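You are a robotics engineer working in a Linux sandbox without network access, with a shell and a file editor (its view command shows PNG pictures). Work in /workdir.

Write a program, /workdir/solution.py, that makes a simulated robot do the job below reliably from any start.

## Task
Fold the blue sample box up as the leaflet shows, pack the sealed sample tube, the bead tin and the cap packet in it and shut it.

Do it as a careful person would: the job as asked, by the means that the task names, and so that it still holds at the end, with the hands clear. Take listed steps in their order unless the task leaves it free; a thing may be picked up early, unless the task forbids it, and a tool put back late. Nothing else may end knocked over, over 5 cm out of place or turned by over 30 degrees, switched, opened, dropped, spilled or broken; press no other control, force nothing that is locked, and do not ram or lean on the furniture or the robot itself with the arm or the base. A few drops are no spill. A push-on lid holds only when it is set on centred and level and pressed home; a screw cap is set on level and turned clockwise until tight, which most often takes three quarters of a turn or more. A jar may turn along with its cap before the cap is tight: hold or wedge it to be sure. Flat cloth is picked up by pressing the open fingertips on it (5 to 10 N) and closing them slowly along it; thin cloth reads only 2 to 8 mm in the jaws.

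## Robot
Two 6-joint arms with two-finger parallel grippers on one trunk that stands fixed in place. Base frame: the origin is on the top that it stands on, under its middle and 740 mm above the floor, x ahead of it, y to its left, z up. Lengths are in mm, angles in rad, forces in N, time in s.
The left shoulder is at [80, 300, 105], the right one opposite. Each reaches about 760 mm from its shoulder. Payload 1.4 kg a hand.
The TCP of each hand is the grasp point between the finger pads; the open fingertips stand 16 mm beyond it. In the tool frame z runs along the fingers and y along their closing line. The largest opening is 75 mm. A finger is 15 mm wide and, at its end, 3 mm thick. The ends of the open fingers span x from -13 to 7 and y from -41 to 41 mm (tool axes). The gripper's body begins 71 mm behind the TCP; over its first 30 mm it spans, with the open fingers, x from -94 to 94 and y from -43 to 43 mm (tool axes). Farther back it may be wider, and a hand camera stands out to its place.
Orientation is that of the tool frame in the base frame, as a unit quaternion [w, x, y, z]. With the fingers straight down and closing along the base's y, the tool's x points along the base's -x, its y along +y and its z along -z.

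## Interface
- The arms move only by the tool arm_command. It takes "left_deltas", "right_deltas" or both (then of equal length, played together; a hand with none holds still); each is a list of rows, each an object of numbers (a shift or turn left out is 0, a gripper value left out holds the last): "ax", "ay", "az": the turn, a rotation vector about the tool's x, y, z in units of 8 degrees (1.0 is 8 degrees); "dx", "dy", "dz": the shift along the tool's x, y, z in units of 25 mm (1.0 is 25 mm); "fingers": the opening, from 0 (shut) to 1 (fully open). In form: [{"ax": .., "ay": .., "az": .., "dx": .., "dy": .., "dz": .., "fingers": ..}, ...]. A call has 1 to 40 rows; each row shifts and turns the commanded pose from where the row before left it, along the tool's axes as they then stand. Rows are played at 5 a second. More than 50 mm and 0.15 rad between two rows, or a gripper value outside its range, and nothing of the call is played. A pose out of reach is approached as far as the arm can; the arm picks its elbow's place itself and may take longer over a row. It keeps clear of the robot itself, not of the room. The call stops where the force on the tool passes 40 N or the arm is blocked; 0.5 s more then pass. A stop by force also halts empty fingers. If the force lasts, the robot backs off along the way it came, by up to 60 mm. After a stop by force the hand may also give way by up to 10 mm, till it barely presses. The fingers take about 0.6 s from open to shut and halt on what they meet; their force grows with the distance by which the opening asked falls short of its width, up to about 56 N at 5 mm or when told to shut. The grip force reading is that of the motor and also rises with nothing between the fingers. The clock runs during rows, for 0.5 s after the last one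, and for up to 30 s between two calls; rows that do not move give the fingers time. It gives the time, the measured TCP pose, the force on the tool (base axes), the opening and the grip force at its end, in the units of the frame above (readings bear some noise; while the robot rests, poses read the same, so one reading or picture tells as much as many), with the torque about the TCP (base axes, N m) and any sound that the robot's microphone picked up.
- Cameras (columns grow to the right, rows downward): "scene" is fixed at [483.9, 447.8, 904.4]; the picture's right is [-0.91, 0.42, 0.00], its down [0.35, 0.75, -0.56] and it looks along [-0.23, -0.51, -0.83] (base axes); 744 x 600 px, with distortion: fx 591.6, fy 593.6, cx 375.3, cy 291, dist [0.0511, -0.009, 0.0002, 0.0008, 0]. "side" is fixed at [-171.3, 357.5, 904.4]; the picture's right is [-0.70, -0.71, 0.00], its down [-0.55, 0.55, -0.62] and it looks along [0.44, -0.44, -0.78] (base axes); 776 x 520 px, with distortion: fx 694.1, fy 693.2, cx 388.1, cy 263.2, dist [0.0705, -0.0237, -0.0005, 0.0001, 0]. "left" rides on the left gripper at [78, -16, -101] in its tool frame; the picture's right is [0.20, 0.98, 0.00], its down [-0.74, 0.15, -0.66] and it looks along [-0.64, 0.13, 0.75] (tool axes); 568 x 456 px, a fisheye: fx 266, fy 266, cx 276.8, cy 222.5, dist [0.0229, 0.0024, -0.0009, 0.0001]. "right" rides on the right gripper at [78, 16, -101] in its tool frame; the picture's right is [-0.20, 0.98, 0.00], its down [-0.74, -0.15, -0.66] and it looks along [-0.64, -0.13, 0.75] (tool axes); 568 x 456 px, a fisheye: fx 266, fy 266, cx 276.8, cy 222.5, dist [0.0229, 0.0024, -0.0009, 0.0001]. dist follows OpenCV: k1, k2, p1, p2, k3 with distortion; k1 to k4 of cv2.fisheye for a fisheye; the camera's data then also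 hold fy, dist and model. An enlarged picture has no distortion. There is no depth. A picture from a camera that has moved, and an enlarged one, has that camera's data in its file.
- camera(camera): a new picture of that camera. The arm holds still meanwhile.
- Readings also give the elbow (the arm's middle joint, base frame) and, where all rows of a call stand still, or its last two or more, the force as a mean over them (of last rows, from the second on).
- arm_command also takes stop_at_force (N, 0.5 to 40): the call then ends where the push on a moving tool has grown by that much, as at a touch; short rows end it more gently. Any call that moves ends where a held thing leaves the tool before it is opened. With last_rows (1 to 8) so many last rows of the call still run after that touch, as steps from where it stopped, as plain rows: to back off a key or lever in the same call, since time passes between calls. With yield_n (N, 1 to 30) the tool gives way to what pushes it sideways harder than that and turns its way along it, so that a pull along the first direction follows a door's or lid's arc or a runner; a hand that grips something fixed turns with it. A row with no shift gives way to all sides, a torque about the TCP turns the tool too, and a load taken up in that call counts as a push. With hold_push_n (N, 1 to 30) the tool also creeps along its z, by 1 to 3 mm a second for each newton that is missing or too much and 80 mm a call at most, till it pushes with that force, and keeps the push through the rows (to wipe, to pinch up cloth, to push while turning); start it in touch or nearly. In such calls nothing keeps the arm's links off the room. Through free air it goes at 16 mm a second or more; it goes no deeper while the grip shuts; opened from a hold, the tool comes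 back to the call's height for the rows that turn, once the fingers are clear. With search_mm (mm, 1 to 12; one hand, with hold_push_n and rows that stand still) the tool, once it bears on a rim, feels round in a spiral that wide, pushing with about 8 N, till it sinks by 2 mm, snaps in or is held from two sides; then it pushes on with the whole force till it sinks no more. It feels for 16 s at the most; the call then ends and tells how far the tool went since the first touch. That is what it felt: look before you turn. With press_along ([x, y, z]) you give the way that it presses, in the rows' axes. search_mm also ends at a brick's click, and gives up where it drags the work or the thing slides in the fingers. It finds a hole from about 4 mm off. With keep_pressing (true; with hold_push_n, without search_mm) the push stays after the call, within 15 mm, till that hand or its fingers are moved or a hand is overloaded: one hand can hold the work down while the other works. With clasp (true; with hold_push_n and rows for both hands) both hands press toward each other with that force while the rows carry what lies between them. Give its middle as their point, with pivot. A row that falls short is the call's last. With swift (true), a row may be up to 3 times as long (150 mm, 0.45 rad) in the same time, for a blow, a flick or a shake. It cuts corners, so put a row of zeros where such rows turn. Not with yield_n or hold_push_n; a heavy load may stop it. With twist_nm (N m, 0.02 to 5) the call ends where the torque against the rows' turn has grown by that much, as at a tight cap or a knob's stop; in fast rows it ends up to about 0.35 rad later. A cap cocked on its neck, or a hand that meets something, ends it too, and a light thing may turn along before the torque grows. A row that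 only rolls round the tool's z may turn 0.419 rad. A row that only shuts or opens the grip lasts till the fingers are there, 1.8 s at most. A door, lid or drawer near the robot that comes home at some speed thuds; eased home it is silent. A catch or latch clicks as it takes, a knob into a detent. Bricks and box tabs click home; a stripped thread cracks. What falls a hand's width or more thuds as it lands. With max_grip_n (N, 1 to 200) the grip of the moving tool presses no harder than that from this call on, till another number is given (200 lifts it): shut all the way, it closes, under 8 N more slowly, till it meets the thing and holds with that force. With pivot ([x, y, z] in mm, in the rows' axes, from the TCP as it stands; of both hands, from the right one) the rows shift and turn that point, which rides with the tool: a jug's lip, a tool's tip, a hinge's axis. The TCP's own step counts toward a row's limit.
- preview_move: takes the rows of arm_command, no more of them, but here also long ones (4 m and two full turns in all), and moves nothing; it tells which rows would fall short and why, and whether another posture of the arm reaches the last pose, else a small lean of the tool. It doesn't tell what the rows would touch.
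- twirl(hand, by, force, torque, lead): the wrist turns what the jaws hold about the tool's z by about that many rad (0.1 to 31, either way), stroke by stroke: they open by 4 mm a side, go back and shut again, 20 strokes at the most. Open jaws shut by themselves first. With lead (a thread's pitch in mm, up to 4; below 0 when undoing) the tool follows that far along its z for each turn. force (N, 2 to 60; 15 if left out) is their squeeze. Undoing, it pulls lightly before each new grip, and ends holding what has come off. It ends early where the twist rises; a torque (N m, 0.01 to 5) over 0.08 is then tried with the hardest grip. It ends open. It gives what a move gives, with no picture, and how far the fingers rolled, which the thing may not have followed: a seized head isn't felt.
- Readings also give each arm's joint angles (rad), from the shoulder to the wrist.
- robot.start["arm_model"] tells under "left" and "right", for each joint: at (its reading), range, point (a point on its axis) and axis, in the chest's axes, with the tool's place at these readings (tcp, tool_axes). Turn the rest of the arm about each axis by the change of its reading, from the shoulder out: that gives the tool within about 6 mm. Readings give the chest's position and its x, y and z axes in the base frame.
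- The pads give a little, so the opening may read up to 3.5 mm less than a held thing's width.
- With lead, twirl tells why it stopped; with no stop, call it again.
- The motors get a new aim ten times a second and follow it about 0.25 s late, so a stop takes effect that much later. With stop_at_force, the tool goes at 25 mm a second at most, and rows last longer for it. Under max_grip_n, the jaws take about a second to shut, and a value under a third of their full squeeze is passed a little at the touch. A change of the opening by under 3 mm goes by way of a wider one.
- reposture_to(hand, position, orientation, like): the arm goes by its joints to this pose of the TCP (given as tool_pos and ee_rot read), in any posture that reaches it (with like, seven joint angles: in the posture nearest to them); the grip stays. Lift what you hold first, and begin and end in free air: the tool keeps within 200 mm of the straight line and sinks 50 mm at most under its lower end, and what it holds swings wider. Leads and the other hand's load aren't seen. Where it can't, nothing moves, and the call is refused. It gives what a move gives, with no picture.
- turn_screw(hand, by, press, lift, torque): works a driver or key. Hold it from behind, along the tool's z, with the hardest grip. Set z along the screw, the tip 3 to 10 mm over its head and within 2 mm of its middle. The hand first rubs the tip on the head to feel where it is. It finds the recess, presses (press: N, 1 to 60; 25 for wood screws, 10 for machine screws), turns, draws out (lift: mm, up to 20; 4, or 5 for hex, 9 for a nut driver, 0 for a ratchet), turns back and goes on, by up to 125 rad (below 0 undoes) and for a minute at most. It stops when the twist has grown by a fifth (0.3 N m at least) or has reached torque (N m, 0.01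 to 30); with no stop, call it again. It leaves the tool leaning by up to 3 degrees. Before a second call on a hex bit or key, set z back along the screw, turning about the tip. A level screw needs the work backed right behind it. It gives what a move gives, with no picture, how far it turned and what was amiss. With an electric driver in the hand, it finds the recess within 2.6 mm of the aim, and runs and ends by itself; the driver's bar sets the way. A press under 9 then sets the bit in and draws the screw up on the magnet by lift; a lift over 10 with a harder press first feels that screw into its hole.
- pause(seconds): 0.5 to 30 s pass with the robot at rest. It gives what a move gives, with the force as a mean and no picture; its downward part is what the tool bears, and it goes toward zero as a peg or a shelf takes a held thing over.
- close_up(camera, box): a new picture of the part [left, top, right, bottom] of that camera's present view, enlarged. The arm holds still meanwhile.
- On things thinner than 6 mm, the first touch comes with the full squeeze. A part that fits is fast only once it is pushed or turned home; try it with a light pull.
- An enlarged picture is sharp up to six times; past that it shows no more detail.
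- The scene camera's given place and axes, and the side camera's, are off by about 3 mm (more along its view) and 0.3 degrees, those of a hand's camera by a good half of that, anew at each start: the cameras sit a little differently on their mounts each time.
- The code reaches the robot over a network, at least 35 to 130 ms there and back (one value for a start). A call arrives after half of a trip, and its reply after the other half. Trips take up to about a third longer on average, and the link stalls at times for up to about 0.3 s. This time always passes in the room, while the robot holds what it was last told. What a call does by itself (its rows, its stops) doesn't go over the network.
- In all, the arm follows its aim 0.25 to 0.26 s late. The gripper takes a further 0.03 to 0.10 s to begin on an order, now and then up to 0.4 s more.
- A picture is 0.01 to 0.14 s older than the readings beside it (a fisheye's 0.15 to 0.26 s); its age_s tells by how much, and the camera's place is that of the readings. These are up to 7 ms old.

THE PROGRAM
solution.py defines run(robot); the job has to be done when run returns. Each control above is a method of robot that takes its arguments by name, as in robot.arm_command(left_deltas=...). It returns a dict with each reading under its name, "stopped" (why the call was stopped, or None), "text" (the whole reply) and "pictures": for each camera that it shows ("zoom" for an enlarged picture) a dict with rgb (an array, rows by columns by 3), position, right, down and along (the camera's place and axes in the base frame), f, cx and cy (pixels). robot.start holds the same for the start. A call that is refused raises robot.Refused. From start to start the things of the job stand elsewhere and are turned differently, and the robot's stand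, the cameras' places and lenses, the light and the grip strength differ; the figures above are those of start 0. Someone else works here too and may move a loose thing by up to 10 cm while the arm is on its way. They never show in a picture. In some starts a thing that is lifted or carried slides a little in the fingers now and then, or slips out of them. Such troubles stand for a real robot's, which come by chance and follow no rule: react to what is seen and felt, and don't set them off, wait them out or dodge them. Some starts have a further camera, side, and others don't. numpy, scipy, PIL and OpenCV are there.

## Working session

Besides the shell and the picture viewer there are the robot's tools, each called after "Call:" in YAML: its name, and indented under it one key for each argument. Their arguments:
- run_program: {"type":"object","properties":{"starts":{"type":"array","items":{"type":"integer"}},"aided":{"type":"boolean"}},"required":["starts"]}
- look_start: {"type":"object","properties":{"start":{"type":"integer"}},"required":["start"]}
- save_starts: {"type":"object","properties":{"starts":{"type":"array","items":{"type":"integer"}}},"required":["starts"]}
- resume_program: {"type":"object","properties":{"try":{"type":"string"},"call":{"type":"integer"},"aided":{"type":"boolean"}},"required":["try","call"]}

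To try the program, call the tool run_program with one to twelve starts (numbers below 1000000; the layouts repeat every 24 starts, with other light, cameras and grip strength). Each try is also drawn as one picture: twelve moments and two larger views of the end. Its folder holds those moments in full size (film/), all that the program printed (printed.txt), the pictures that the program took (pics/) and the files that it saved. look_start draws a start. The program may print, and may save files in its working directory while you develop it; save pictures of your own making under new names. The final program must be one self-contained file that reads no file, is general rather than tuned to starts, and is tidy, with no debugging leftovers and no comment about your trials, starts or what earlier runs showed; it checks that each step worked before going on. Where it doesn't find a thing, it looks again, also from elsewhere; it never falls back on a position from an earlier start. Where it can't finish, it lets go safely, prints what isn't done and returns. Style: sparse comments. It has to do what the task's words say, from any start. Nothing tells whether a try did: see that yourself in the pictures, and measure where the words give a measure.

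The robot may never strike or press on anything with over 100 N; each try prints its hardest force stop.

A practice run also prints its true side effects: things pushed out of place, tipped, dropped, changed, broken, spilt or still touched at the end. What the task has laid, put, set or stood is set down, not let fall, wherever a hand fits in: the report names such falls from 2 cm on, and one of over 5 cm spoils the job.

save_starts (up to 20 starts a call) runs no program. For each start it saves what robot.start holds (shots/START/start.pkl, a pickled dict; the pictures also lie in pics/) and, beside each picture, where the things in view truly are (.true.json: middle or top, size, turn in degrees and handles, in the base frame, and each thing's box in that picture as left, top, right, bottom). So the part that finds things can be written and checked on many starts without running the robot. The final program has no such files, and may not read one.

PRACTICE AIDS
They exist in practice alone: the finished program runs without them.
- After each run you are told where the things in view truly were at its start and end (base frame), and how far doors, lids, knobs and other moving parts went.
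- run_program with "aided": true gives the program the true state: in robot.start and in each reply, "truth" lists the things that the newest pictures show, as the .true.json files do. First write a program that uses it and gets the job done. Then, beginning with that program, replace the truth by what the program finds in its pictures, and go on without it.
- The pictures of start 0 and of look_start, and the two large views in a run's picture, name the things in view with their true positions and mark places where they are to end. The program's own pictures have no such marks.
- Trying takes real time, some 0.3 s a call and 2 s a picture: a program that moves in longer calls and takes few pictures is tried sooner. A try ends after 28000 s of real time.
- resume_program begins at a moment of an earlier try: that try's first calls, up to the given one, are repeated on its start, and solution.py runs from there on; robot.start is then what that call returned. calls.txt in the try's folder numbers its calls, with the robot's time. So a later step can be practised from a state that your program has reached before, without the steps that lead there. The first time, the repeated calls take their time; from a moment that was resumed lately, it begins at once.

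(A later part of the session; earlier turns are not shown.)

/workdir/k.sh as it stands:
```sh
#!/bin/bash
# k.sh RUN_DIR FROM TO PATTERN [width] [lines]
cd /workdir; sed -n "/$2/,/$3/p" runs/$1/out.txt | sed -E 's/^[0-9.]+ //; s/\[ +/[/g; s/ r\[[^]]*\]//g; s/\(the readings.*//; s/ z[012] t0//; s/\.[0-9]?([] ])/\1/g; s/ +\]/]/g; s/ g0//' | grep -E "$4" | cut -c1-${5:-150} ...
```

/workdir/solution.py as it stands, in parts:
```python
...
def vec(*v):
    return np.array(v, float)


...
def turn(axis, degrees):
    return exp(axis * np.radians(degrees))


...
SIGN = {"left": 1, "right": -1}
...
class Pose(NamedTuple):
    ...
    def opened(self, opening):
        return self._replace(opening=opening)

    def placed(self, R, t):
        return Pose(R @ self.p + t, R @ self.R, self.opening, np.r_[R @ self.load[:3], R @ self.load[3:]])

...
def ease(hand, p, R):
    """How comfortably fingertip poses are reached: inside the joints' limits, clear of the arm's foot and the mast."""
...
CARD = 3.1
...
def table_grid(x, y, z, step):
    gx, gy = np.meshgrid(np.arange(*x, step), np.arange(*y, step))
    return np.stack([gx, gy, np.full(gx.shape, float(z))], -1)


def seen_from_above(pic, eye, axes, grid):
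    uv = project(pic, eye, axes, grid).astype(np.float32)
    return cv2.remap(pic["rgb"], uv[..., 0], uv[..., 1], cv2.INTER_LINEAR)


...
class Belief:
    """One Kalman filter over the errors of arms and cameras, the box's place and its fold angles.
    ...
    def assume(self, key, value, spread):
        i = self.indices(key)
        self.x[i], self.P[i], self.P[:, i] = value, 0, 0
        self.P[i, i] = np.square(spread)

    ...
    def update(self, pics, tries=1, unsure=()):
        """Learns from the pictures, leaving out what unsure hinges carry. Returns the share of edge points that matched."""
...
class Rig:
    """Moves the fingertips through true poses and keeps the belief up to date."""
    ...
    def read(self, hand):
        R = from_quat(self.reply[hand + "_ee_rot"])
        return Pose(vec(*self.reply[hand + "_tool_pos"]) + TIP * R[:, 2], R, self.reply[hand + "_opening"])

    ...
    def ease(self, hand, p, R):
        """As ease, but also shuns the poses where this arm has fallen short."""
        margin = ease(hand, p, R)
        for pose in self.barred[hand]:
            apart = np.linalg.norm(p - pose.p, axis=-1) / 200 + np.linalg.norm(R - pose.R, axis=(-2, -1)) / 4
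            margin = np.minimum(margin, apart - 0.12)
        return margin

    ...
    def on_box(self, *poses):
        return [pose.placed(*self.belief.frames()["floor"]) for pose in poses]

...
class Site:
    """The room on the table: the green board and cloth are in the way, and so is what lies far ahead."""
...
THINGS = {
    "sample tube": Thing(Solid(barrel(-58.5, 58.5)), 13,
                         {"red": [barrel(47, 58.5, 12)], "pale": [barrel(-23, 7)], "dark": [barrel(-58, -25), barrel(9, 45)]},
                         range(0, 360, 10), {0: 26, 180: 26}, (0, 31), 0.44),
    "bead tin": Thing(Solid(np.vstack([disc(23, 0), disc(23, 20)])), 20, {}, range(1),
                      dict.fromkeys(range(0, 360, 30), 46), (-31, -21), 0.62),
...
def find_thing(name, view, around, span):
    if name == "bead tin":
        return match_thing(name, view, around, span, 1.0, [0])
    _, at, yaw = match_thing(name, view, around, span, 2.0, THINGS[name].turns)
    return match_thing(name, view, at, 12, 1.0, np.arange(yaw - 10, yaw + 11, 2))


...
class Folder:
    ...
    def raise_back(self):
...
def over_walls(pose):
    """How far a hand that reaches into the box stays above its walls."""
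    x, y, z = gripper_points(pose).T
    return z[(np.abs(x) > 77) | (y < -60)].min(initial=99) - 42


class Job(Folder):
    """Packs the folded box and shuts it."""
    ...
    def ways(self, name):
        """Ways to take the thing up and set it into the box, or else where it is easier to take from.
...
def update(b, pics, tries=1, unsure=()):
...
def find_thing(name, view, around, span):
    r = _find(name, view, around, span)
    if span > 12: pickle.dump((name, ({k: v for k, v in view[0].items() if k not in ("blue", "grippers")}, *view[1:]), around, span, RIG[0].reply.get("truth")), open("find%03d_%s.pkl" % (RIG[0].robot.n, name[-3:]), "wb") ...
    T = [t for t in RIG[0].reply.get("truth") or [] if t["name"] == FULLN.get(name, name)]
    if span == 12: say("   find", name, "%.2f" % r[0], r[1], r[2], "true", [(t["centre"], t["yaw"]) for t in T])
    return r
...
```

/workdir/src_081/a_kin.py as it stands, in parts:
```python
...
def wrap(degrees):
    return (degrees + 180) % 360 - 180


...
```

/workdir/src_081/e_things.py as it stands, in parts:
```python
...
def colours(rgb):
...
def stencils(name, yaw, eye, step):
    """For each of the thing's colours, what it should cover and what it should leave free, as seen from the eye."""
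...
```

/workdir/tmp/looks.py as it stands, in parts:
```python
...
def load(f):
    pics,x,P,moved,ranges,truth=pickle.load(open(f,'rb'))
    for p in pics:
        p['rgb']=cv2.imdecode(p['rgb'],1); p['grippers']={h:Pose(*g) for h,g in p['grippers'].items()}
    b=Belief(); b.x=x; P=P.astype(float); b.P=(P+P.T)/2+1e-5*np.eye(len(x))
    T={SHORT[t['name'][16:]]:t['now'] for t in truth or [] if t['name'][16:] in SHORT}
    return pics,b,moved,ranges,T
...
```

```bash
cd /workdir && ./k.sh 081_start78 "===== raise_wings" "SAVED raise_wings" "." 190 200 | sed -n '1,22p'; echo; ./k.sh 081_start77 "===== raise_wings" "SAVED raise_wings" "stroke|scan|station|wait" 170 200 | sed -n '9,36p'
```

```text
===== raise_wings
#231 park:1239 |l [-3 -493 161] d[0 0 1] F[0 1 0] o74  
station ['wing-', 0, 1] 0.1s [300 -69 179] margin 0.40 crowd 2
#232 raise_panel:1492 |r [-73 191 53] d[6 5 -1] F[2 0 0] o74  
   seen ri 0.71 bare 0.03 [298 -69 180] 
#234 stroke:1515 |r [-72 194 10] d[7 8 -1] F[2 0 0] o74  
#235 stroke:1516 |r [-70 194 -1] d[9 8 -2] F[5 -3 27] o74  
#236 stroke:1522 |r [-77 195 -3] d[-1 9 -4] F[1 -4 27] o55 g7  
#237 stroke:1526 |r [-74 194 2] d[0 8 -5] F[-3 -2 26] o52 g16 wing-=21  
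#238 stroke:1542 |r [-73 192 53] d[6 6 -1] F[1 0 -1] o75 box 296 -66 180 wing-=4  
   seen ri,sc 0.76 bare 0.03 [295 -67 179] 
   scan wing- -6..48 -> 4 true 4
   seen ri,sc 0.81 bare 0.03 [295 -67 179] 
#241 stroke:1515 |r [-72 194 10] d[7 8 -1] F[0 0 0] o75  
#242 stroke:1516 |r [-71 195 -2] d[7 9 -4] F[5 -3 24] o74  
#243 stroke:1522 |r [-78 195 -4] d[-1 9 -5] F[0 -3 26] o57 g5 box 297 -66 180  
#244 stroke:1526 |r [-75 195 1] d[-0 9 -6] F[-3 -2 25] o53 g14 wing-=24  
#245 wait  
#246 stroke:1542 |r [-73 192 53] d[6 6 -1] F[1 1 -2] o74 box 294 -66 179 wing-=8  
   seen ri,sc 0.76 bare 0.03 [292 -66 179] 
   scan wing- -2..48 -> 8 true 8
   seen ri,sc 0.80 bare 0.03 [292 -66 179] 

#264 stroke:1515 |r [-75 185 17] d[3 -0 4] F[0 0 0] o75  
#265 stroke:1516 |r [-76 185 -0] d[3 -0 -1] F[4 -2 16] o74  
#266 stroke:1522 |r [-80 185 -0] d[-4 -0 -1] F[0 -1 16] o63 g5 box 294 -160 165  
#267 stroke:1526 |r [-58 181 7] d[7 -4 -8] F[-5 2 12] o35 g2 box 276 -148 163 wing-=41  
#268 stroke:1542 |r [-75 186 55] d[4 0 0] F[1 1 0] o74 box 268 -145 162 wing-=23  
   scan wing- 3..48 -> 24 true 23
#271 stroke:1515 |r [-71 187 14] d[6 1 2] F[-1 0 1] o74 box 268 -145 161  
#272 stroke:1516 |r [-73 185 0] d[3 -0 -1] F[4 1 6] o74  
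#273 stroke:1522 |r [-80 184 -0] d[-6 -1 -1] F[-1 -1 9] o56 g6 box 268 -145 162  
#274 stroke:1526 |r [-72 183 6] d[-3 -2 -3] F[-4 1 10] o47 g4 box 264 -142 162 wing-=51  
#275 wait box 250 -135 162 wing-=40  
#276 stroke:1542 |r [-73 187 56] d[4 1 1] F[1 -1 0] o74 box 244 -131 159 wing-=25  
   scan wing- 18..89 -> 26 true 25
station ['wing-', 0, 1] 25.7s [296 -151  179] margin 0.34 crowd 0
#287 stroke:1515 |r [-72 186 18] d[4 0 6] F[2 0 0] o74  
#288 stroke:1516 |r [-75 184 -0] d[2 -1 -2] F[3 0 13] o74  
#289 stroke:1522 |r [-79 184 -1] d[-5 -1 -2] F[-2 0 16] o63 g5 box 294 -145 -180  
#290 stroke:1526 |r [-74 185 5] d[-5 -0 -2] F[-2 -1 19] o50 g8 box 294 -144 -180 wing-=54  
#291 stroke:1526 |r [-73 182 5] d[-6 -3 -4] F[-5 0 10] o37 g4 box 286 -141 179 wing-=48  
#292 wait box 281 -140 179 wing-=44  
#293 stroke:1542 |r [-72 186 57] d[5 0 2] F[1 0 -1] o74 box 273 -139 177 wing-=27  
   scan wing- 19..89 -> 28 true 27
#296 stroke:1515 |r [-73 186 15] d[4 0 3] F[0 0 0] o74  
#297 stroke:1516 |r [-73 183 -0] d[4 -2 -2] F[3 0 11] o74  
#298 stroke:1522 |r [-77 185 -1] d[-4 -1 -2] F[1 0 12] o60 g4 box 274 -139 177  
#299 stroke:1526 |r [-74 183 4] d[-5 -2 -3] F[-2 1 12] o44 g6 box 272 -138 176 wing-=53  
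#300 wait  
#301 stroke:1542 |r [-71 187 58] d[5 1 3] F[0 -1 0] o74 box 265 -136 174 wing-=26  
```

```bash
cd /workdir && cat > tmp/dstat.py <<'E'
import re,glob,numpy as np
pre,post=[],[]
for f in sorted(glob.glob('runs/08[01]_*/out.txt')):
    stopped=False
    for l in open(f):
        if 'stopped in' in l or 'out of reach' in l: stopped=True; continue
        for m in re.finditer(r'\|([lr]) \[([^]]*)\] d\[([^]]*)\] r\[([^]]*)\] F\[([^]]*)\]',l):
            p,d,F=[np.array(list(map(float,m[k].replace('-',' -').split()))) for k in (2,3,5)]
            if p[2]>48 and np.linalg.norm(F)<4: (post if stopped else pre).append((np.linalg.norm(d),*d,l.split()[2].split(':')[0]))
for a in (pre,post):
    v=np.array([x[0] for x in a]); print(len(v),np.percentile(v,[50,75,90,95,99,100]).round(1))
from collections import Counter
print(Counter(x[4] for x in pre if x[0]>3.5), Counter(x[4] for x in pre))
print(Counter(x[4] for x in post if x[0]>3.5))
E
python3 tmp/dstat.py; grep -n "stopped in" runs/081_start78/out.txt | cut -c1-260 | head -5;  ./k.sh 081_start78 "===== roll_front" "SAVED roll_front" "\|" 190 20
```

```text
811 [ 1.5  2.3  3.   3.5  8.7 43.8]
2546 [2.3 3.4 4.6 5.5 7.3 9.1]
Counter({'stroke': 13, 'turn_ear': 10, 'hold_down': 3, 'raise_panel': 3, 'carry': 3, 'let_go': 3, 'curl_front': 2, 'park': 2, 'calibrate': 2, 'turn_ears': 1}) Counter({'calibrate': 192, 'stroke': 169, 'turn_ear': 92, 'carry': 88, 'raise_panel': 69, 'park': 51, 'hold_down': 41, 'let_go': 31, 'curl_front': 25, 'turn_ears': 23, 'drag': 11, 'roll_front': 8, 'roll_over': 8, 'overlook': 3})
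Counter({'stroke': 113, 'transfer': 76, 'park': 65, 'overlook': 59, 'carry': 53, 'shut': 49, 'raise_panel': 38, 'set_down': 24, 'turn_ear': 24, 'hold_down': 24, 'roll_front': 24, 'let_go': 21, 'raise_back': 18, 'turn_ears': 7, 'curl_front': 7, 'withdraw': 4, 'roll_over': 2})
183:295.2 #171 curl_front:1630 |l [ 10. -141.7 23.2] d[0. 0. 0.] r[0. 0. 0.] F[ 1 -1 0] o44.7 g0 box 303 -68 -180 z2 t0  ['stopped in row 3 (left hand): the force on the tool passed its limit at 40 N (the readings are from after the stop); the commanded pose i
184:TROUBLE curl_front stopped in row 3 (left hand): the force on the tool passed its limit at 40 N (the readings are from after the stop); the commanded pose is now the mea
201:329.0 #187 curl_front:1630 |l [ 9.9 -149.6 23.9] d[0. 0. 0.] r[0. 0. 0.] F[1 0 1] o44.7 g0 box 302 -68 -180 z2 t0  ['stopped in row 3 (left hand): the force on the tool passed its limit at 40 N (the readings are from after the stop); the commanded pose is 
202:TROUBLE curl_front stopped in row 3 (left hand): the force on the tool passed its limit at 40 N (the readings are from after the stop); the commanded pose is now the mea
399:640.6 #361 stroke:1522 |r [ 82.3 185.8 0.5] d[0. 0. 0.] r[0. 0. 0.] F[ 0 1 11] o64.4 g2 box 322 -121 -173 z2 t0  ['stopped in row 4 (right hand): the force on the tool passed its limit at 40 N (the readings are from after the stop); the commanded pose is n
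#217 hold_down:1553 |r [-1 62 48] d[-1 0 0] F[1 0 0] o29  
#219 hold_down:1555 |r [0 25 17] d[0 0 0] F[1 0 0] o29  
#220 hold_down:1556 |r [6 28 0] d[6 3 -6] F[-1 2 24] o30 box 301 -66 -180  
#221 roll_over:1650 |l [9 -107 76] d[0 -0 2] F[-1 -1 0] o74  
#223 roll_over:1653 |l [9 -106 26] d[0 0 2] F[1 -3 5] o74  
#224 roll_over:1654 |l [9 -40 55] d[0 -2 1] F[2 -5 0] o75 g1 rim=57 front=91 fore+=101 fore-=99  
#226 roll_over:1655 |r [6 22 -1] d[7 -0 -7] F[0 -1 27] o29 box 300 -64 -180 rim=98 inner=44 fore+=90 fore-=90 side-=90 side+=90  
#227 roll_over:1655 |l [12 -64 12] d[3 -0 7] F[-3 -5 14] o15 g24 inner=96 rim=73 side-=89 side+=89  
#227 roll_over:1655 |l [12 -64 12] d[3 -0 7] F[-3 -5 14] o15 g24  
#228 roll_over:1659 |l [8 -69 7] d[-0 -3 -0] F[-2 0 0] o10 g3 rim=84  ['heard: click, click']
#229 roll_over:1660 |l [7 -64 60] d[0 0 0] F[0 0 -1] o59  
#230 let_go:1561 |r [5 67 40] d[5 6 -7] F[1 -1 -1] o29 box 298 -66 -180  
```

```bash
cd /workdir && ./k.sh 081_start78 "===== curl_front" "SAVED curl_front" "curl_front|draw_along|scan|station|stroke:15(26|42)" 170 70
```

```text
===== curl_front
station ['rim', 15, -1] 0.0s [301 -73 179] margin 0.18 crowd 2
#159 stroke:1526 |r [19 -120 8] d[4 -1 -7] F[1 0 30] o62 g11 inner=26 rim=19  
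#161 stroke:1542 |r [14 -128 55] d[-0 -1 0] F[0 0 -2] o75 box 302 -70 180 inner=9 rim=5  
   scan rim -6..48 -> 14 true 5
station [('front', 1, 0)] 0.1s [301 -70 179] margin 0.46 crowd 2
#168 curl_front:1626 |l [9 -155 66] d[0 -0 0] F[0 1 -1] o44  
#170 curl_front:1629 |l [9 -155 22] d[0 0 1] F[0 -2 3] o44 box 302 -69 180  
#171 curl_front:1630 |l [10 -141 23] d[0 0 0] F[1 -1 0] o44 box 303 -68 -180  ['stopped in row 3 (left hand): the force on the tool passed its limit at 40 N 
TROUBLE curl_front stopped in row 3 (left hand): the force on the tool passed its limit at 40 N 
   scan front 0..60 -> 0 true 0 rim 0..94 -> 13 true 5
station [('front', 1, 0)] 0.1s [300 -70  180] margin 0.45 crowd 2
#184 curl_front:1626 |l [9 -155 66] d[0 -0 -0] F[0 0 1] o44  
#186 curl_front:1629 |l [9 -155 23] d[0 -0 1] F[1 -3 4] o44  
#187 curl_front:1630 |l [9 -149 23] d[0 0 0] F[1 0 1] o44 box 302 -68 -180  ['stopped in row 3 (left hand): the force on the tool passed its limit at 40 N 
TROUBLE curl_front stopped in row 3 (left hand): the force on the tool passed its limit at 40 N 
   scan front 0..60 -> 0 true 0 rim 0..94 -> 13 true 5
station [('front', 1, 0)] 0.1s [299 -69 180] margin 0.45 crowd 2
#200 curl_front:1626 |l [8 -155 68] d[-0 -0 1] F[0 0 1] o44  
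#202 curl_front:1629 |l [9 -155 24] d[0 0 2] F[-1 -1 1] o44  
#203 curl_front:1630 |l [9 -135 23] d[0 -0 1] F[0 0 0] o44  
#204 curl_front:1631 |l [11 -34 60] d[2 -4 0] F[-2 -4 23] o43 inner=22 rim=51 front=95 fore+=116 fore-=116  
#205 draw_along:1608 |l [8 -40 63] d[-0 4 3] F[0 3 18] o43 rim=59 front=91 fore+=113 fore-=113 side-=80  
#206 draw_along:1608 |l [8 -48 63] d[-0 3 3] F[0 1 17] o43 rim=72 front=80 fore+=102 fore-=102 side-=82 side+=82  
#207 draw_along:1608 |l [9 -60 58] d[0 -0 1] F[-3 -1 16] o44 inner=17 rim=93 front=58 fore+=87 fore-=87 side-=88 side+=88  
#208 draw_along:1608 |l [9 -61 58] d[0 9 10] F[0 -2 18] o43  
#209 draw_along:1608 |l [9 -85 37] d[0 -14 -10] F[-1 -2 4] o44 g1 rim=103 front=8 fore+=83 fore-=84 side-=84 side+=84  
#210 draw_along:1608 |l [10 -85 29] d[1 -9 -6] F[0 -3 5] o44 g1 front=-0 rim=116 side-=82 side+=82  
#212 curl_front:1634 |l [9 -130 101] d[0 -0 -0] F[1 1 0] o44 inner=12 rim=65 front=14  
   scan front 0..60 -> 18 true 14 rim 0..94 -> 70 true 65
SAVED curl_front call 216 box 301 -67 -180 hind-=93 hind+=90 inner=12 rim=65 front=15 fore+=83 side-=82 side+=82 fore-=83 
```

```bash
cd /workdir && ./k.sh 081_start73 "===== pack" "TROUBLE" "." 190 36; echo; ./k.sh 081_start78 "===== pack" "TROUBLE" "." 190 50 | sed -n '18,44p'
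```

```text
===== pack
#417 park:1239 |r [12 -523 159] d[0 0 0] F[-1 1 -2] o74  
#418 carry:1458 |l [-83 -13 64] d[-1 -1 2] F[-1 1 0] o47  
   seen le 0.50 bare 0.05 [299  97  -0] 
#420 carry:1460 |l [-83 -11 23] d[-2 0 1] F[0 -1 1] o2 g50 box 304 98 -1 z4 t2  
#421 carry:1464 |l [-70 29 65] d[0 -1 -2] F[0 -1 0] o47 box 317 140 0  
   seen le,sc 0.59 bare 0.05 [309 140   0] 
station [('back', -1, -20), ('front', -1, 20)] 38.0s [309 140   0] margin 0.20 crowd 0
#424 overlook:1286 |l [-71 -179 124] d[0 -0 -0] F[-1 0 0] o74  
   find cap packet 0.93 [193 -69   8] 14 true [([199.0, -65.0, 18], -166.0)]
   find bead tin 1.02 [276 -54   8] 0 true [([281.0, -49.0, 18], -170.0)]
   find sample tube 0.80 [253 -158    8] 190 true [([257.0, -151.0, 21], -170.0)]
   reaches right [253 -158   10] margin 0.33 [-1  -0  0] [0  0 -1] True
#427 park:1239 |l [-2 283 161] d[-0 -1 1] F[1 0 1] o74  
#428 transfer:1818 |r [-60 -297 60] d[-1 0 0] F[1 0 1] o74  
   find sample tube 0.76 [252 -153    8] 190 true [([257.0, -151.0, 21], -170.0)]
#430 transfer:1825 |r [-60 -292 11] d[-1 0 0] F[0 1 1] o54  
#431 transfer:1826 |r [-60 -292 10] d[-1 0 0] F[0 0 0] o25 g9  
#432 transfer:1830 |r [-60 -292 29] d[-1 -0 -0] F[0 0 -2] o25 g14 tube [-54 -291   40] -170 t4  
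#433 set_down:1852 |r [50 -159 59] d[1 1 -1] F[-1 -1 -1] o25 g13 tube [59 -159   72] 180 t7  
   seen ri,sc 0.80 bare 0.04 [309 140   0] 
#436 set_down:1857 |r [48 -161 8] d[-0 -0 -0] F[2 0 1] o25 g14 tube [54 -161   19] 180 t8  
#437 set_down:1858 |r [49 -161 4] d[-0 -1 3] F[1 0 11] o25 g12 tube [54 -162   17] 180 t12  
#438 transfer:1839 |r [49 -161 69] d[0 -0 -2] F[-2 -1 0] o36  
#439 transfer:1840 |r [49 -160 69] d[0 -0 -2] F[0 -1 0] o74  
   find sample tube 0.35 [361 -28   0] 174 true [([365.0, -21.0, 17], -180.0)]
#441 overlook:1286 |r [-2 -187 122] d[-0 1 -2] F[1 0 1] o74  
   find sample tube 0.25 [366 -26   0] 172 true [([365.0, -21.0, 17], -180.0)]
#443 overlook:1286 |r [-126 -268 124] d[-1 0 -0] F[0 0 0] o74  
   find sample tube 0.40 [313  42   0] 278 true [([365.0, -21.0, 17], -180.0)]
#445 park:1239 |r [-11 -564 159] d[-1 0 -0] F[0 -1 0] o74  
#446 overlook:1286 |l [-238 386 124] d[-1 -0 -1] F[0 0 0] o74  
   find sample tube 0.00 [-66 410   0] 360 true [([365.0, -21.0, 17], -180.0)]
#448 overlook:1286 |l [-61 -1 125] d[-1 -1 0] F[0 -1 0] o74  
   find sample tube 0.00 [205   7   8] 252 true [([365.0, -21.0, 17], -180.0)]
#450 overlook:1286 |l [-33 -112 124] d[-0 -1 -0] F[2 -1 0] o74  

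#451 transfer:1839 |l [14 -166 70] d[1 -0 -1] F[-2 1 0] o35 tube [12 -164   13] 90 t11  
#452 transfer:1840 |l [14 -167 70] d[0 -1 -1] F[1 0 -1] o74  
   find sample tube 0.67 [299  59   0] 270 true [([301.0, 58.0, 13], -90.0)]
   reaches right [299  59   4] margin 0.39 [-0  -1  -0] [0   0 -1] True
#455 park:1239 |l [8 -531 160] d[-0 -0 0] F[0 0 0] o74  
#456 transfer:1818 |r [13 -164 55] d[-0 0 1] F[0 0 0] o75  
   find sample tube 0.66 [298  61   0] 270 true [([301.0, 58.0, 13], -90.0)]
#458 transfer:1825 |r [15 -166 6] d[0 0 1] F[0 0 0] o53  
#459 transfer:1826 |r [15 -165 4] d[0 1 0] F[0 -1 0] o25 g16  
#460 transfer:1830 |r [15 -165 22] d[0 1 -1] F[-1 0 -1] o25 g15 tube [12 -163   30] 90 t12  
#461 set_down:1852 |r [1 31 66] d[1 0 0] F[-1 0 -2] o25 g15 tube [1 32 76] 1 t11  
   seen ri,sc 0.54 bare 0.08 [313 -105  179] 
#464 set_down:1857 |r [1 32 15] d[1 1 1] F[0 0 -1] o25 g15 tube [-1 33 25] 0 t11  
#465 set_down:1858 |r [1 32 7] d[1 1 1] F[0 0 -1] o25 g16 tube [-1 33 17] 0 t11  
#466 transfer:1839 |r [0 31 72] d[0 0 0] F[0 -1 0] o36  
#467 transfer:1840 |r [0 31 72] d[0 0 0] F[0 1 0] o75  
   find sample tube 0.65 [315 -136    3] 180 true [([314.0, -138.0, 16], -180.0)]
   reaches left [242 276  12] margin 0.18 [-0 -0 -0] [0  0 -1] True
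#470 park:1239 |r [8 320 161] d[0 1 1] F[-1 0 1] o75  
#471 transfer:1818 |l [71 -382 63] d[-0 -0 0] F[-1 0 0] o74  
   find bead tin 0.25 [247 272   8] 0 true [([247.0, 271.0, 18], 9.0)]
#473 overlook:1286 |l [66 -385 124] d[-0 -1 -0] F[0 1 -1] o74  
   find bead tin 0.98 [244 273   8] 0 true [([247.0, 271.0, 18], 9.0)]
   reaches left [244 273  12] margin 0.19 [-0 -0 -0] [0  0 -1] True
#476 transfer:1818 |l [70 -379 62] d[0 -0 0] F[0 0 0] o74  
   find bead tin 0.22 [245 274   8] 0 true [([247.0, 271.0, 18], 9.0)]
#478 overlook:1286 |l [64 -381 125] d[-0 -0 -0] F[1 0 0] o74  
```

```bash
cd /workdir && cat src/e_things.py; for d in runs/081_*; do echo -n "$(basename $d): "; sed -n '/===== pack/,/SAVED pack/p' $d/out.txt | grep -E "check_hold|transfer:.*o[0-9.]+ g1[0-9]|find " | grep find | sed -E 's/ +find [a-z]+ ([a-z]+) ([-0-9.]+) .*/\1 \2/' | head -24 | tr '\n' ' '; echo; done
```

```text
# ---------------------------------------------------------------- the things to pack

def disc(radius, z):
    return np.array([(radius * cosd(a), radius * sind(a), z) for a in range(0, 360, 15)])


def barrel(start, end, radius=13.0):
    return np.array([(x, radius * cosd(a), 13 + radius * sind(a)) for x in (start, end) for a in range(0, 360, 30)])


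class Thing(NamedTuple):
    """Its body, the height at which it is matched, its patches of colour, its widths by the jaws' turn,
    its place in the box, and the score from which a match is trusted."""
    body: Solid
    level: float
    patches: dict
    turns: range
    widths: dict
    berth: tuple
    sure: float


PACKET = block((-25, 25), (-20, 20), (0, 20))
THINGS = {
    "sample tube": Thing(Solid(barrel(-58.5, 58.5)), 13,
                         {"red": [barrel(47, 58.5, 12)], "pale": [barrel(-23, 7)], "dark": [barrel(-58, -25), barrel(9, 45)]},
                         range(0, 360, 10), {0: 26, 180: 26}, (0, 31), 0.44),
    "bead tin": Thing(Solid(np.vstack([disc(23, 0), disc(23, 20)])), 20, {}, range(1),
                      dict.fromkeys(range(0, 360, 30), 46), (-31, -21), 0.62),
    "cap packet": Thing(PACKET, 20, {"red": [PACKET.corners]}, range(0, 180, 10),
                        {0: 40, 180: 40, 90: 50, 270: 50}, (33, -21), 0.62),
}


def colours(rgb):
    r, g, b = np.moveaxis(rgb.astype(np.float32), -1, 0)
    low, high = rgb.min(-1).astype(np.float32), rgb.max(-1).astype(np.float32)
    light = np.median(low[high > 0]) if high.any() else 0
    grey = ~greenness(rgb) & (high - low < 0.3 * high + 8) & (high > 0)
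    tint = (b - r) / (b + r + 20)
    return {"red": r - g > 2 * np.abs(g - b) + 0.12 * r + 8, "blue": (tint > 0.07) & (b > 1.06 * g), "tint": 7 * tint.clip(0, 0.6),
            "pale": (low > 1.3 * light) & ~greenness(rgb), "dark": grey & (low < 1.6 * light) & (g < r + 5)}


def balance(on, off):
    return (on / on.sum() - off / max(off.sum(), 1)).astype(np.float32)


def tin_stencils(step):
    """A blue label inside a metal rim, which is less blue all the way round."""
    x, y, _ = np.moveaxis(table_grid((-24, 24.1), (-24, 24.1), 0, step), -1, 0)
    radius, sector = np.hypot(x, y), np.degrees(np.arctan2(y, x)) % 360 // 60
    label, rim = np.abs(radius - 16.5) < 2.5, np.abs(radius - 22) < 1.3
    return [("blue", balance(radius < 19, radius < 0))] + [("tint", balance(label & (sector == k), rim & (sector == k))) for k in range(6)]


def stencils(name, yaw, eye, step):
    """For each of the thing's colours, what it should cover and what it should leave free, as seen from the eye."""
    thing, half = THINGS[name], int(80 / step if name == "sample tube" else 56 / step)
    found = []
    for colour, patches in thing.patches.items():
        mask = np.zeros((2 * half + 1, 2 * half + 1), np.uint8)
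        for patch in patches:
            p = patch @ turn(Z, yaw).T
            flat = (eye + (p - eye) * (eye[2] - thing.level) / (eye[2] - p[:, 2:]))[:, :2] / step + half
            cv2.fillConvexPoly(mask, cv2.convexHull(np.round(flat * 16).astype(np.int32)), 1, shift=4)
        away = cv2.distanceTransform(1 - mask, cv2.DIST_L2, 3) * step
        found.append((colour, balance(mask > 0, (away > 0) & (away < 7))))
    return found


def match_thing(name, view, around, span, step, turns):
    """The best match within the span around a place on what the thing lies on: score from 0 to 1, place and turn."""
    best, maps = (-1,), None
    for yaw in turns:
        patterns = stencils(name, yaw, view[1] - around, step) or tin_stencils(step)
        edge = len(patterns[0][1]) // 2
        if maps is None:
            grid = table_grid(*[c + vec(-1, 1) * (span + edge * step) for c in around[:2]], around[2] + THINGS[name].level, step)
            maps = colours(seen_from_above(*view, grid))
        parts = np.array([cv2.matchTemplate(maps[colour].astype(np.float32), stencil, cv2.TM_CCORR) for colour, stencil in patterns])
        sure = parts.clip(0, 1)
        _, score, _, at = cv2.minMaxLoc(np.sqrt(sure.mean(0) * sure.min(0)) + parts.min(0).clip(0) / 20)
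        best = max(best, (score, *grid[at[1] + edge, at[0] + edge, :2], yaw))
    return best[0], vec(*best[1:3], around[2]), best[3]


def find_thing(name, view, around, span):
    if name == "bead tin":
        return match_thing(name, view, around, span, 1.0, [0])
    _, at, yaw = match_thing(name, view, around, span, 2.0, THINGS[name].turns)
    return match_thing(name, view, at, 12, 1.0, np.arange(yaw - 10, yaw + 11, 2))
081_start72: tin 0.97 packet 0.80 tube 0.63 tube 0.61 tube 0.56 tube 0.49 tube 0.70 tin 1.04 tube 0.64 tin 1.05 packet 0.86 tube 0.67 tin 1.05 packet 0.83 
081_start73: packet 0.93 tin 1.02 tube 0.80 tube 0.76 tube 0.35 tube 0.25 tube 0.40 tube 0.00 tube 0.00 tube 0.28 tube 0.30 tube 0.00 tube 0.00 tube 0.15 tube 0.19 tube 0.00 tube 0.00 tube 0.00 tube 0.00 tube 0.30 tube 0.36 tube 0.00 tube 0.00 tube 0.27 
081_start74: tin 0.97 packet 0.96 tube 0.72 tube 0.60 tube 0.58 tube 0.33 tube 0.42 tube 0.15 tube 0.00 tube 0.00 tube 0.51 tube 0.34 tube 0.44 tube 0.15 tube 0.00 tube 0.00 tube 0.48 tube 0.33 tube 0.44 tube 0.35 tube 0.66 tin 1.05 tube 0.64 tin 1.05 
081_start75: packet 1.01 tin 1.05 tube 0.64 tube 0.47 tube 0.50 tin 1.05 tube 0.77 tin 1.05 tin 0.70 tube 0.55 tin 1.04 packet 0.99 tube 0.00 tin 1.05 packet 1.00 packet 0.65 tube 0.62 tin 1.05 packet 0.88 
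081_start76: tin 1.00 packet 0.93 tube 0.76 tube 0.47 tube 0.56 tin 1.05 tube 0.00 tin 1.03 tin 0.98 tube 0.65 tin 1.01 packet 0.92 tube 0.62 tin 1.03 packet 0.85 
081_start77: tin 1.05 packet 0.96 tube 0.59 tube 0.58 tube 0.54 tube 0.50 tube 0.67 tin 1.03 tube 0.63 tin 1.05 packet 0.91 tube 0.75 tin 1.04 packet 0.92 
081_start78: packet 0.95 tin 1.02 tube 0.77 tube 0.58 tube 0.67 tube 0.66 tube 0.65 tin 0.25 tin 0.98 tin 0.22 tin 0.95 tin 0.24 tin 0.92 tin 0.23 tin 0.94 tin 0.24 tin 0.90 tin 0.25 tin 0.90 tin 0.24 tin 0.92 tin 0.22 tin 0.91 tin 0.26 
081_start80: tin 1.03 packet 0.88 tube 0.68 tube 0.77 tube 0.76 tin 0.91 tube 0.63 tin 0.99 packet 0.86 tube 0.63 tin 1.05 packet 0.76 
081_start81: tin 1.05 packet 0.95 tube 0.60 tube 0.61 tube 0.56 tube 0.53 tube 0.62 tin 1.05 tube 0.65 tin 1.05 packet 0.96 tube 0.65 tin 1.05 packet 0.82 
081_start87: tin 1.04 packet 0.83 tube 0.52 tube 0.68 tube 0.67 tin 1.05 tube 0.57 tin 0.89 packet 1.01 tube 0.60 tin 1.05 packet 0.91 
081_start89: tin 1.05 packet 0.97 tube 0.71 tube 0.72 tube 0.63 tin 1.05 tube 0.63 tin 1.05 packet 0.96 tube 0.64 tin 1.05 packet 0.83 
081_start92: packet 0.99 tin 1.05 tube 0.59 tube 0.61 tube 0.57 tin 1.05 tube 0.60 tin 0.85 packet 0.96 tube 0.63 tin 1.05 packet 0.92 
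```

```bash
cd /workdir && ls runs/081_start78/find47* runs/081_start73/find44* runs/081_start74/find3[6-9]* | head -20; cat > tmp/vf.py <<'E'
import sys,pickle,glob
exec(open('/workdir/solution.py').read().split('# ---------------------------------------------------------------- development aids')[0])
ims=[]
for f in sys.argv[1:]:
    name,view,around,span,truth=pickle.load(open(f,'rb'))
    full={"sample tube":"sealed sample tube"}.get(name,name)
    c=[t for t in truth if t['name']==full]
    c=vec(*c[0]['centre']) if c else around
    g=table_grid((c[0]-75,c[0]+75),(c[1]-75,c[1]+75),c[2]+(10 if 'tin' in name else 0),0.5)
    ims.append(np.hstack([cv2.resize(view[0]['rgb'],(374,300)),seen_from_above(*view,g)[:300,:300]]))
    print(f,find_thing(name,view,around,span))
while len(ims)%2: ims.append(ims[0]*0)
cv2.imwrite('/workdir/tmp/v.png',np.vstack([np.hstack(ims[k:k+2]) for k in range(0,len(ims),2)])[...,::-1])
E
python3 tmp/vf.py $(ls runs/081_start78/find47[24]*tin.pkl) $(ls runs/081_start73/find44[02]*ube.pkl) $(ls runs/081_start74/find3[6-9]*ube.pkl | head -2)
```

```text
runs/081_start73/find440_ube.pkl
runs/081_start73/find442_ube.pkl
runs/081_start73/find444_ube.pkl
runs/081_start73/find447_ube.pkl
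runs/081_start73/find449_ube.pkl
runs/081_start74/find370_ube.pkl
runs/081_start74/find374_ube.pkl
runs/081_start74/find376_ube.pkl
runs/081_start74/find379_ube.pkl
runs/081_start74/find382_ube.pkl
runs/081_start74/find384_ube.pkl
runs/081_start74/find386_ube.pkl
runs/081_start74/find389_ube.pkl
runs/081_start74/find391_ube.pkl
runs/081_start74/find394_ube.pkl
runs/081_start74/find397_ube.pkl
runs/081_start74/find399_ube.pkl
runs/081_start78/find472_tin.pkl
runs/081_start78/find474_tin.pkl
runs/081_start78/find477_tin.pkl
runs/081_start78/find472_tin.pkl (0.24509450793266296, array([247.87630828, 272.10085633,   8.        ]), 0)
runs/081_start78/find474_tin.pkl (0.9796918630599976, array([244.87630828, 273.10085633,   8.        ]), 0)
runs/081_start73/find440_ube.pkl (0.3278754651546478, array([361.78519418, -24.92393293,   3.1       ]), np.int64(180))
runs/081_start73/find442_ube.pkl (0.2539426386356354, array([364.78519418, -29.92393293,   3.1       ]), np.int64(168))
runs/081_start74/find370_ube.pkl (0.5740914344787598, array([342.03602871,  19.19884585,   3.1       ]), np.int64(270))
runs/081_start74/find374_ube.pkl (0.3328092694282532, array([336.03602871,  28.19884585,   0.        ]), np.int64(268))
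```

View /workdir/tmp/v.png

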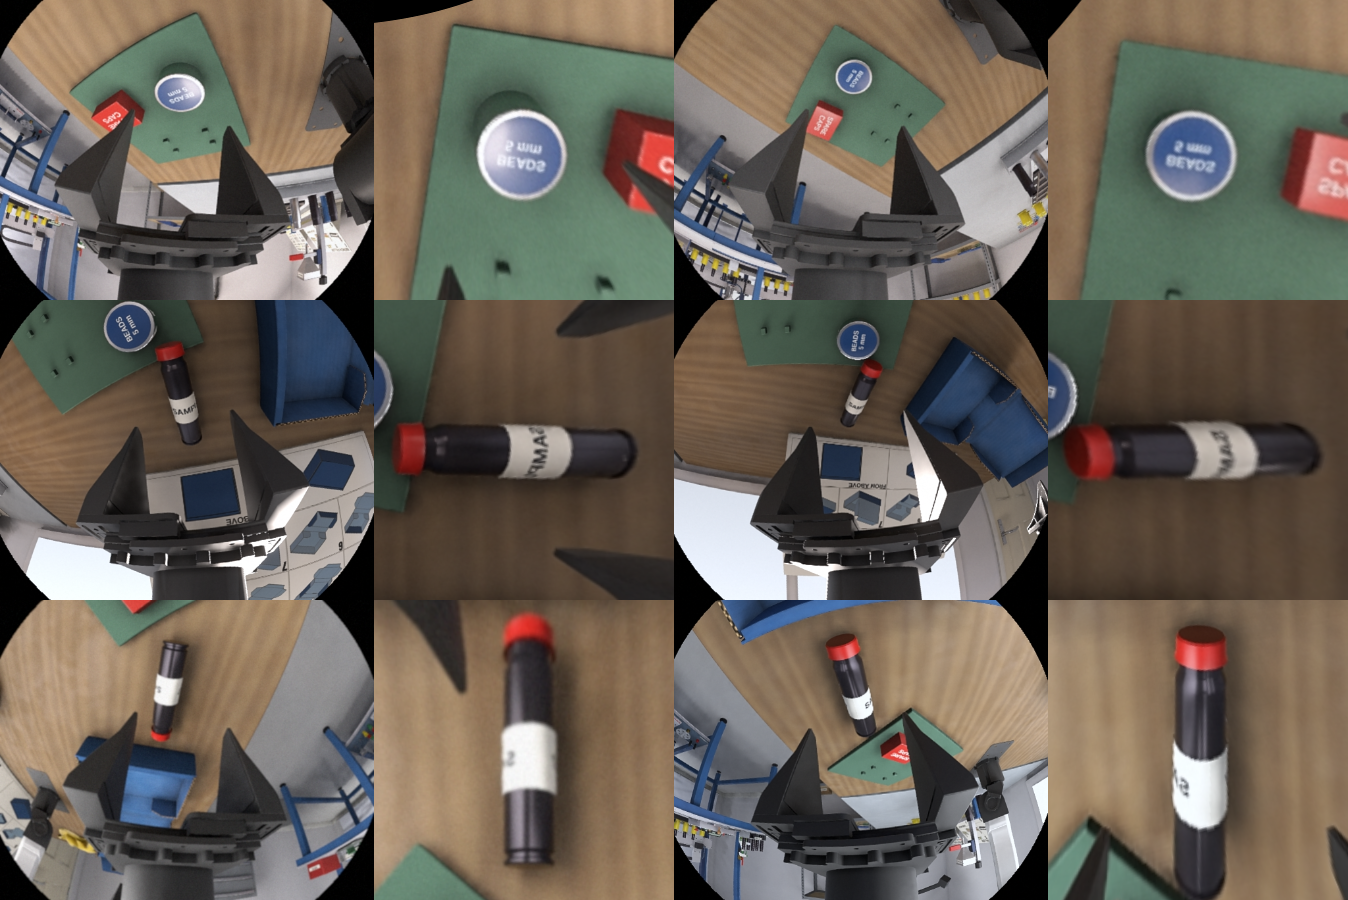

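```bash
cd /workdir && cat > tmp/ways.py <<'E'
import sys,pickle,glob,re
exec(open('/workdir/solution.py').read().split('# ---------------------------------------------------------------- development aids')[0])
np.set_printoptions(precision=0,suppress=True)
for d in sorted(glob.glob('runs/08[01]_*')):
    try: x,P,told,cams,extra,site,n=pickle.load(open(d+'/raise_back.pkl','rb'))
    except Exception: continue
    txt=open(d+'/out.txt').read().split('===== pack')[1]
    place=np.array(list(map(float,re.search(r"station .*s \[([^]]*)\]",txt)[1].replace('-',' -').split())))
    job=Job.__new__(Job); rig=job.rig=Rig.__new__(Rig); rig.belief=job.belief=Belief(); rig.belief.x,rig.belief.P=x,P; rig.barred={h:[] for h in SIGN}
    vars(job).update(extra); job.site=Site.__new__(Site); vars(job.site).update(site); job.belief.assume('place',place,1)
    for name in THINGS:
        m=re.search(r"find %s [\d.]+ \[([^]]*)\] (-?\d+)"%name,txt)
        job.lying[name]=(turn(Z,int(m[2])),np.array(list(map(float,m[1].replace('-',' -').split()))))
    s=d[5:]+' %s '%place
    for name in THINGS:
        ws=sorted(job.ways(name),key=lambda w:-w[0])
        direct=[w for w in ws if abs(w[3][1][2]-(CARD-1.5))<.01]; relay=[w for w in ws if abs(w[3][1][2]-(CARD-1.5))>=.01]
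        m,hand,grip,berth=direct[0]
        low=grip.placed(*berth).opened(grip.opening+10); put=rig.on_box(low)[0]; take=grip.placed(*job.lying[name])
        s+='| %s %.2f/%.2f %s l%d t%.2f p%.2f w%.0f '%(name[-3:],m,relay[0][0],hand[0],round(np.degrees(np.arccos(-grip.R[2,2]))),min(rig.ease(hand,take.p+l*Z,take.R) for l in (0,65)),min(rig.ease(hand,put.p+l*Z,put.R) for l in (0,65)),over_walls(low))
    print(s)
E
time python3 tmp/ways.py
```

```text
080_start48 [ 310. -153.  180.] | ube -0.82/0.02 l l18 t0.04 p-0.09 w1 | tin 0.18/-0.02 r l18 t0.17 p0.50 w8 | ket 0.31/-0.01 l l18 t0.51 p0.26 w13 
080_start51 [297. 105.  -2.] | ube 0.21/0.02 l l18 t0.12 p0.49 w31 | tin -0.29/-0.29 r l0 t-0.03 p-0.04 w10 | ket -0.32/-0.12 r l18 t-0.01 p0.40 w2 
080_start53 [ 322. -153.  180.] | ube -0.39/0.02 r l18 t-0.06 p0.42 w31 | tin 0.14/-0.02 r l18 t0.11 p0.48 w8 | ket 0.31/-0.01 l l18 t0.35 p0.28 w13 
080_start55 [312. -99. 180.] | ube 0.27/0.02 r l18 t0.18 p0.56 w31 | tin -0.26/-0.17 r l18 t-0.02 p0.51 w8 | ket 0.10/-0.04 l l18 t0.05 p0.32 w13 
080_start58 [ 293. -106.  181.] | ube 0.02/-0.01 l l18 t0.03 p0.03 w31 | tin 0.30/-0.02 l l18 t0.36 p0.40 w8 | ket 0.31/-0.01 l l18 t0.40 p0.27 w13 
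080_start59 [ 321. -153.  180.] | ube -0.84/0.02 l l18 t0.08 p-0.10 w1 | tin -0.54/-0.02 l l18 t0.10 p-0.08 w8 | ket 0.31/-0.01 l l18 t0.45 p0.28 w13 
080_start60 [ 311. -198. -180.] | ube 0.34/0.02 r l18 t0.26 p0.26 w31 | tin -0.96/-0.02 r l18 t-0.07 p0.39 w-7 | ket -0.06/-0.01 r l18 t0.04 p0.49 w2 
080_start67 [ 308. -114.  181.] | ube -0.05/-0.04 l l18 t0.16 p0.10 w1 | tin 0.17/-0.08 l l18 t0.12 p0.34 w8 | ket 0.27/-0.07 l l18 t0.21 p0.30 w13 
080_start69 [ 300. -100.  181.] | ube 0.15/0.02 l l18 t0.14 p0.06 w31 | tin 0.30/-0.02 l l18 t0.46 p0.40 w8 | ket 0.31/-0.01 l l18 t0.39 p0.30 w13 
080_start70 [ 339. -158.  166.] | ube 0.34/0.02 r l18 t0.29 p0.53 w31 | tin 0.12/-0.02 r l18 t0.08 p0.53 w8 | ket 0.22/-0.01 l l18 t0.16 p0.19 w13 
081_start72 [ 309. -138.  180.] | ube -0.13/0.02 l l18 t0.05 p0.09 w1 | tin 0.24/-0.02 l l18 t0.27 p0.19 w8 | ket 0.31/-0.01 l l18 t0.50 p0.27 w13 
081_start73 [310. 140.   0.] | ube -0.06/0.02 r l18 t0.09 p0.09 w1 | tin 0.29/-0.02 l l18 t0.35 p0.56 w8 | ket 0.22/-0.01 l l18 t0.16 p0.51 w13 
081_start74 [ 312. -142.  179.] | ube -0.17/0.02 l l18 t0.04 p0.08 w1 | tin 0.14/-0.02 l l18 t0.30 p0.11 w8 | ket 0.31/-0.01 l l18 t0.37 p0.28 w13 
081_start75 [312.  94.  -0.] | ube 0.20/0.02 l l18 t0.11 p0.58 w31 | tin -0.16/-0.14 r l0 t-0.01 p-0.01 w10 | ket -0.44/-0.25 r l18 t-0.03 p0.38 w2 
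081_start76 [298. 102.  -0.] | ube 0.19/0.02 l l18 t0.10 p0.50 w31 | tin -0.17/-0.16 r l0 t0.01 p-0.01 w10 | ket 0.17/-0.01 r l18 t0.33 p0.39 w2 
081_start77 [ 338. -170.  166.] | ube -0.27/-0.01 r l18 t-0.03 p0.49 w31 | tin 0.17/-0.05 r l18 t0.12 p0.53 w8 | ket 0.29/-0.04 r l18 t0.23 p0.58 w13 
081_start78 [ 313. -106.  180.] | ube -0.02/0.02 l l18 t0.09 p0.12 w1 | tin 0.22/-0.02 l l18 t0.18 p0.34 w8 | ket 0.31/-0.01 l l18 t0.28 p0.32 w13 
081_start80 [ 334. -174.  165.] | ube 0.27/0.02 r l0 t0.20 p0.36 w42 | tin 0.20/-0.02 r l18 t0.17 p0.54 w8 | ket 0.01/-0.02 l l18 t0.09 p0.03 w13 
081_start81 [ 300. -109. -180.] | ube -0.07/0.02 l l18 t0.10 p0.09 w1 | tin 0.15/-0.02 l l18 t0.11 p0.37 w8 | ket 0.25/-0.01 l l18 t0.19 p0.29 w13 
081_start87 [ 338. -175. -195.] | ube 0.34/-0.01 r l18 t0.27 p0.48 w31 | tin 0.12/-0.05 r l18 t0.07 p0.53 w8 | ket 0.16/-0.02 r l18 t0.10 p0.58 w13 
081_start89 [ 326. -118. -180.] | ube 0.29/0.02 r l18 t0.20 p0.55 w31 | tin 0.11/-0.02 l l18 t0.07 p0.26 w8 | ket 0.21/-0.01 l l18 t0.15 p0.33 w13 
081_start92 [ 338. -169. -194.] | ube 0.34/0.02 r l18 t0.36 p0.50 w31 | tin 0.20/-0.02 r l18 t0.15 p0.53 w8 | ket 0.18/-0.06 r l18 t0.12 p0.58 w13 
real	0m28.222s
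user	0m37.858s
sys	0m0.999s
```

```bash
cd /workdir && cat > tmp/tube.py <<'E'
import sys,pickle,glob,re
exec("".join(open(f).read() for f in sorted(glob.glob('/workdir/src/[a-e]_*.py'))))
np.set_printoptions(precision=2,suppress=True)
good,bad=[],[]
fs=sorted(glob.glob('runs/08[01]_*/find*ube.pkl'))
seen={}
for f in fs:
    k=f.split('/')[1]; seen[k]=seen.get(k,0)+1
    if seen[k]>14 or k[:3]=='080' and seen[k]>4: continue
    name,view,around,span,truth=pickle.load(open(f,'rb'))
    T=[t for t in truth if t['name']=='sealed sample tube']
    _,at,_=find_thing(name,view,around,span)
    z=T[0]['centre'][2]-13 if T else 0
    s,at,yaw=find_thing(name,view,vec(*at[:2],z),12)
    ok=T and np.linalg.norm(at[:2]-T[0]['centre'][:2])<14 and abs(wrap(yaw-T[0]['yaw']))<20
    (good if ok else bad).append((round(s,2),k[-2:]+f[-11:-8]))
print(len(good),sorted(good)[:22],np.median([g[0] for g in good])); print(len(bad),sorted(bad)[-10:])
E
time python3 tmp/tube.py
```

```text
107 [(0.26, '73442'), (0.29, '73451'), (0.33, '74374'), (0.34, '74389'), (0.36, '73440'), (0.42, '74376'), (0.44, '74391'), (0.47, '75687'), (0.47, '76489'), (0.48, '51417'), (0.49, '72447'), (0.5, '51428'), (0.5, '75698'), (0.5, '77517'), (0.51, '74386'), (0.52, '87401'), (0.53, '81477'), (0.54, '77513'), (0.55, '75726'), (0.56, '72443'), (0.56, '76500'), (0.56, '81473')] 0.64
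20 [(0.0, '74399'), (0.0, '75741'), (0.0, '76516'), (0.15, '73462'), (0.15, '74379'), (0.15, '74394'), (0.2, '73464'), (0.3, '73454'), (0.4, '73444'), (0.66, '59553')]
real	0m39.094s
user	0m38.757s
sys	0m0.408s
```

```bash
cd /workdir && cat > tmp/tube2.py <<'E'
import sys,pickle,glob,re
exec("".join(open(f).read() for f in sorted(glob.glob('/workdir/src/[a-e]_*.py'))))
np.set_printoptions(precision=2,suppress=True)
ims=[]
for f in ['081_start73/find442','081_start74/find374','081_start74/find376','081_start75/find687','081_start73/find444','081_start72/find447']:
    name,view,around,span,truth=pickle.load(open('runs/'+f+'_ube.pkl','rb'))
    T=[t for t in truth if t['name']=='sealed sample tube']
    _,at,_=find_thing(name,view,around,span)
    z=T[0]['centre'][2]-13 if T else 0
    s,at,yaw=find_thing(name,view,vec(*at[:2],z),12)
    pat=stencils(name,yaw,view[1]-at,1.0); e=len(pat[0][1])//2
    rgb=seen_from_above(*view,table_grid(*[c+vec(-1,1)*e+(0,1) for c in at[:2]],at[2]+13,1.0))[:2*e+1,:2*e+1]
    m=colours(rgb); print(f,round(s,2),[(c,round(float((m[c]*st)[st>0].sum()),2),round(float((m[c]*st)[st<0].sum()),2)) for c,st in pat])
    ims.append(np.vstack([rgb,(np.stack([m['red'],m['pale'],m['dark']],-1)*255).astype(np.uint8),(np.stack([st>0 for _,st in pat],-1)*255).astype(np.uint8)]))
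cv2.imwrite('tmp/v.png',cv2.resize(np.hstack(ims),None,fx=1.3,fy=1.3)[...,::-1])
E
python3 tmp/tube2.py
```

```text
081_start73/find442 0.26 [('red', 0.99, -0.13), ('pale', 0.37, -0.21), ('dark', 0.88, -0.73)]
081_start74/find374 0.33 [('red', 0.48, -0.16), ('pale', 0.57, -0.12), ('dark', 0.77, -0.48)]
081_start74/find376 0.42 [('red', 0.59, -0.16), ('pale', 0.76, -0.06), ('dark', 0.82, -0.48)]
081_start75/find687 0.47 [('red', 0.38, 0.0), ('pale', 0.71, -0.06), ('dark', 0.67, -0.07)]
081_start73/find444 0.4 [('red', 0.88, -0.26), ('pale', 0.71, -0.33), ('dark', 0.71, -0.38)]
081_start72/find447 0.49 [('red', 0.76, -0.04), ('pale', 0.65, 0.0), ('dark', 0.75, -0.36)]
```

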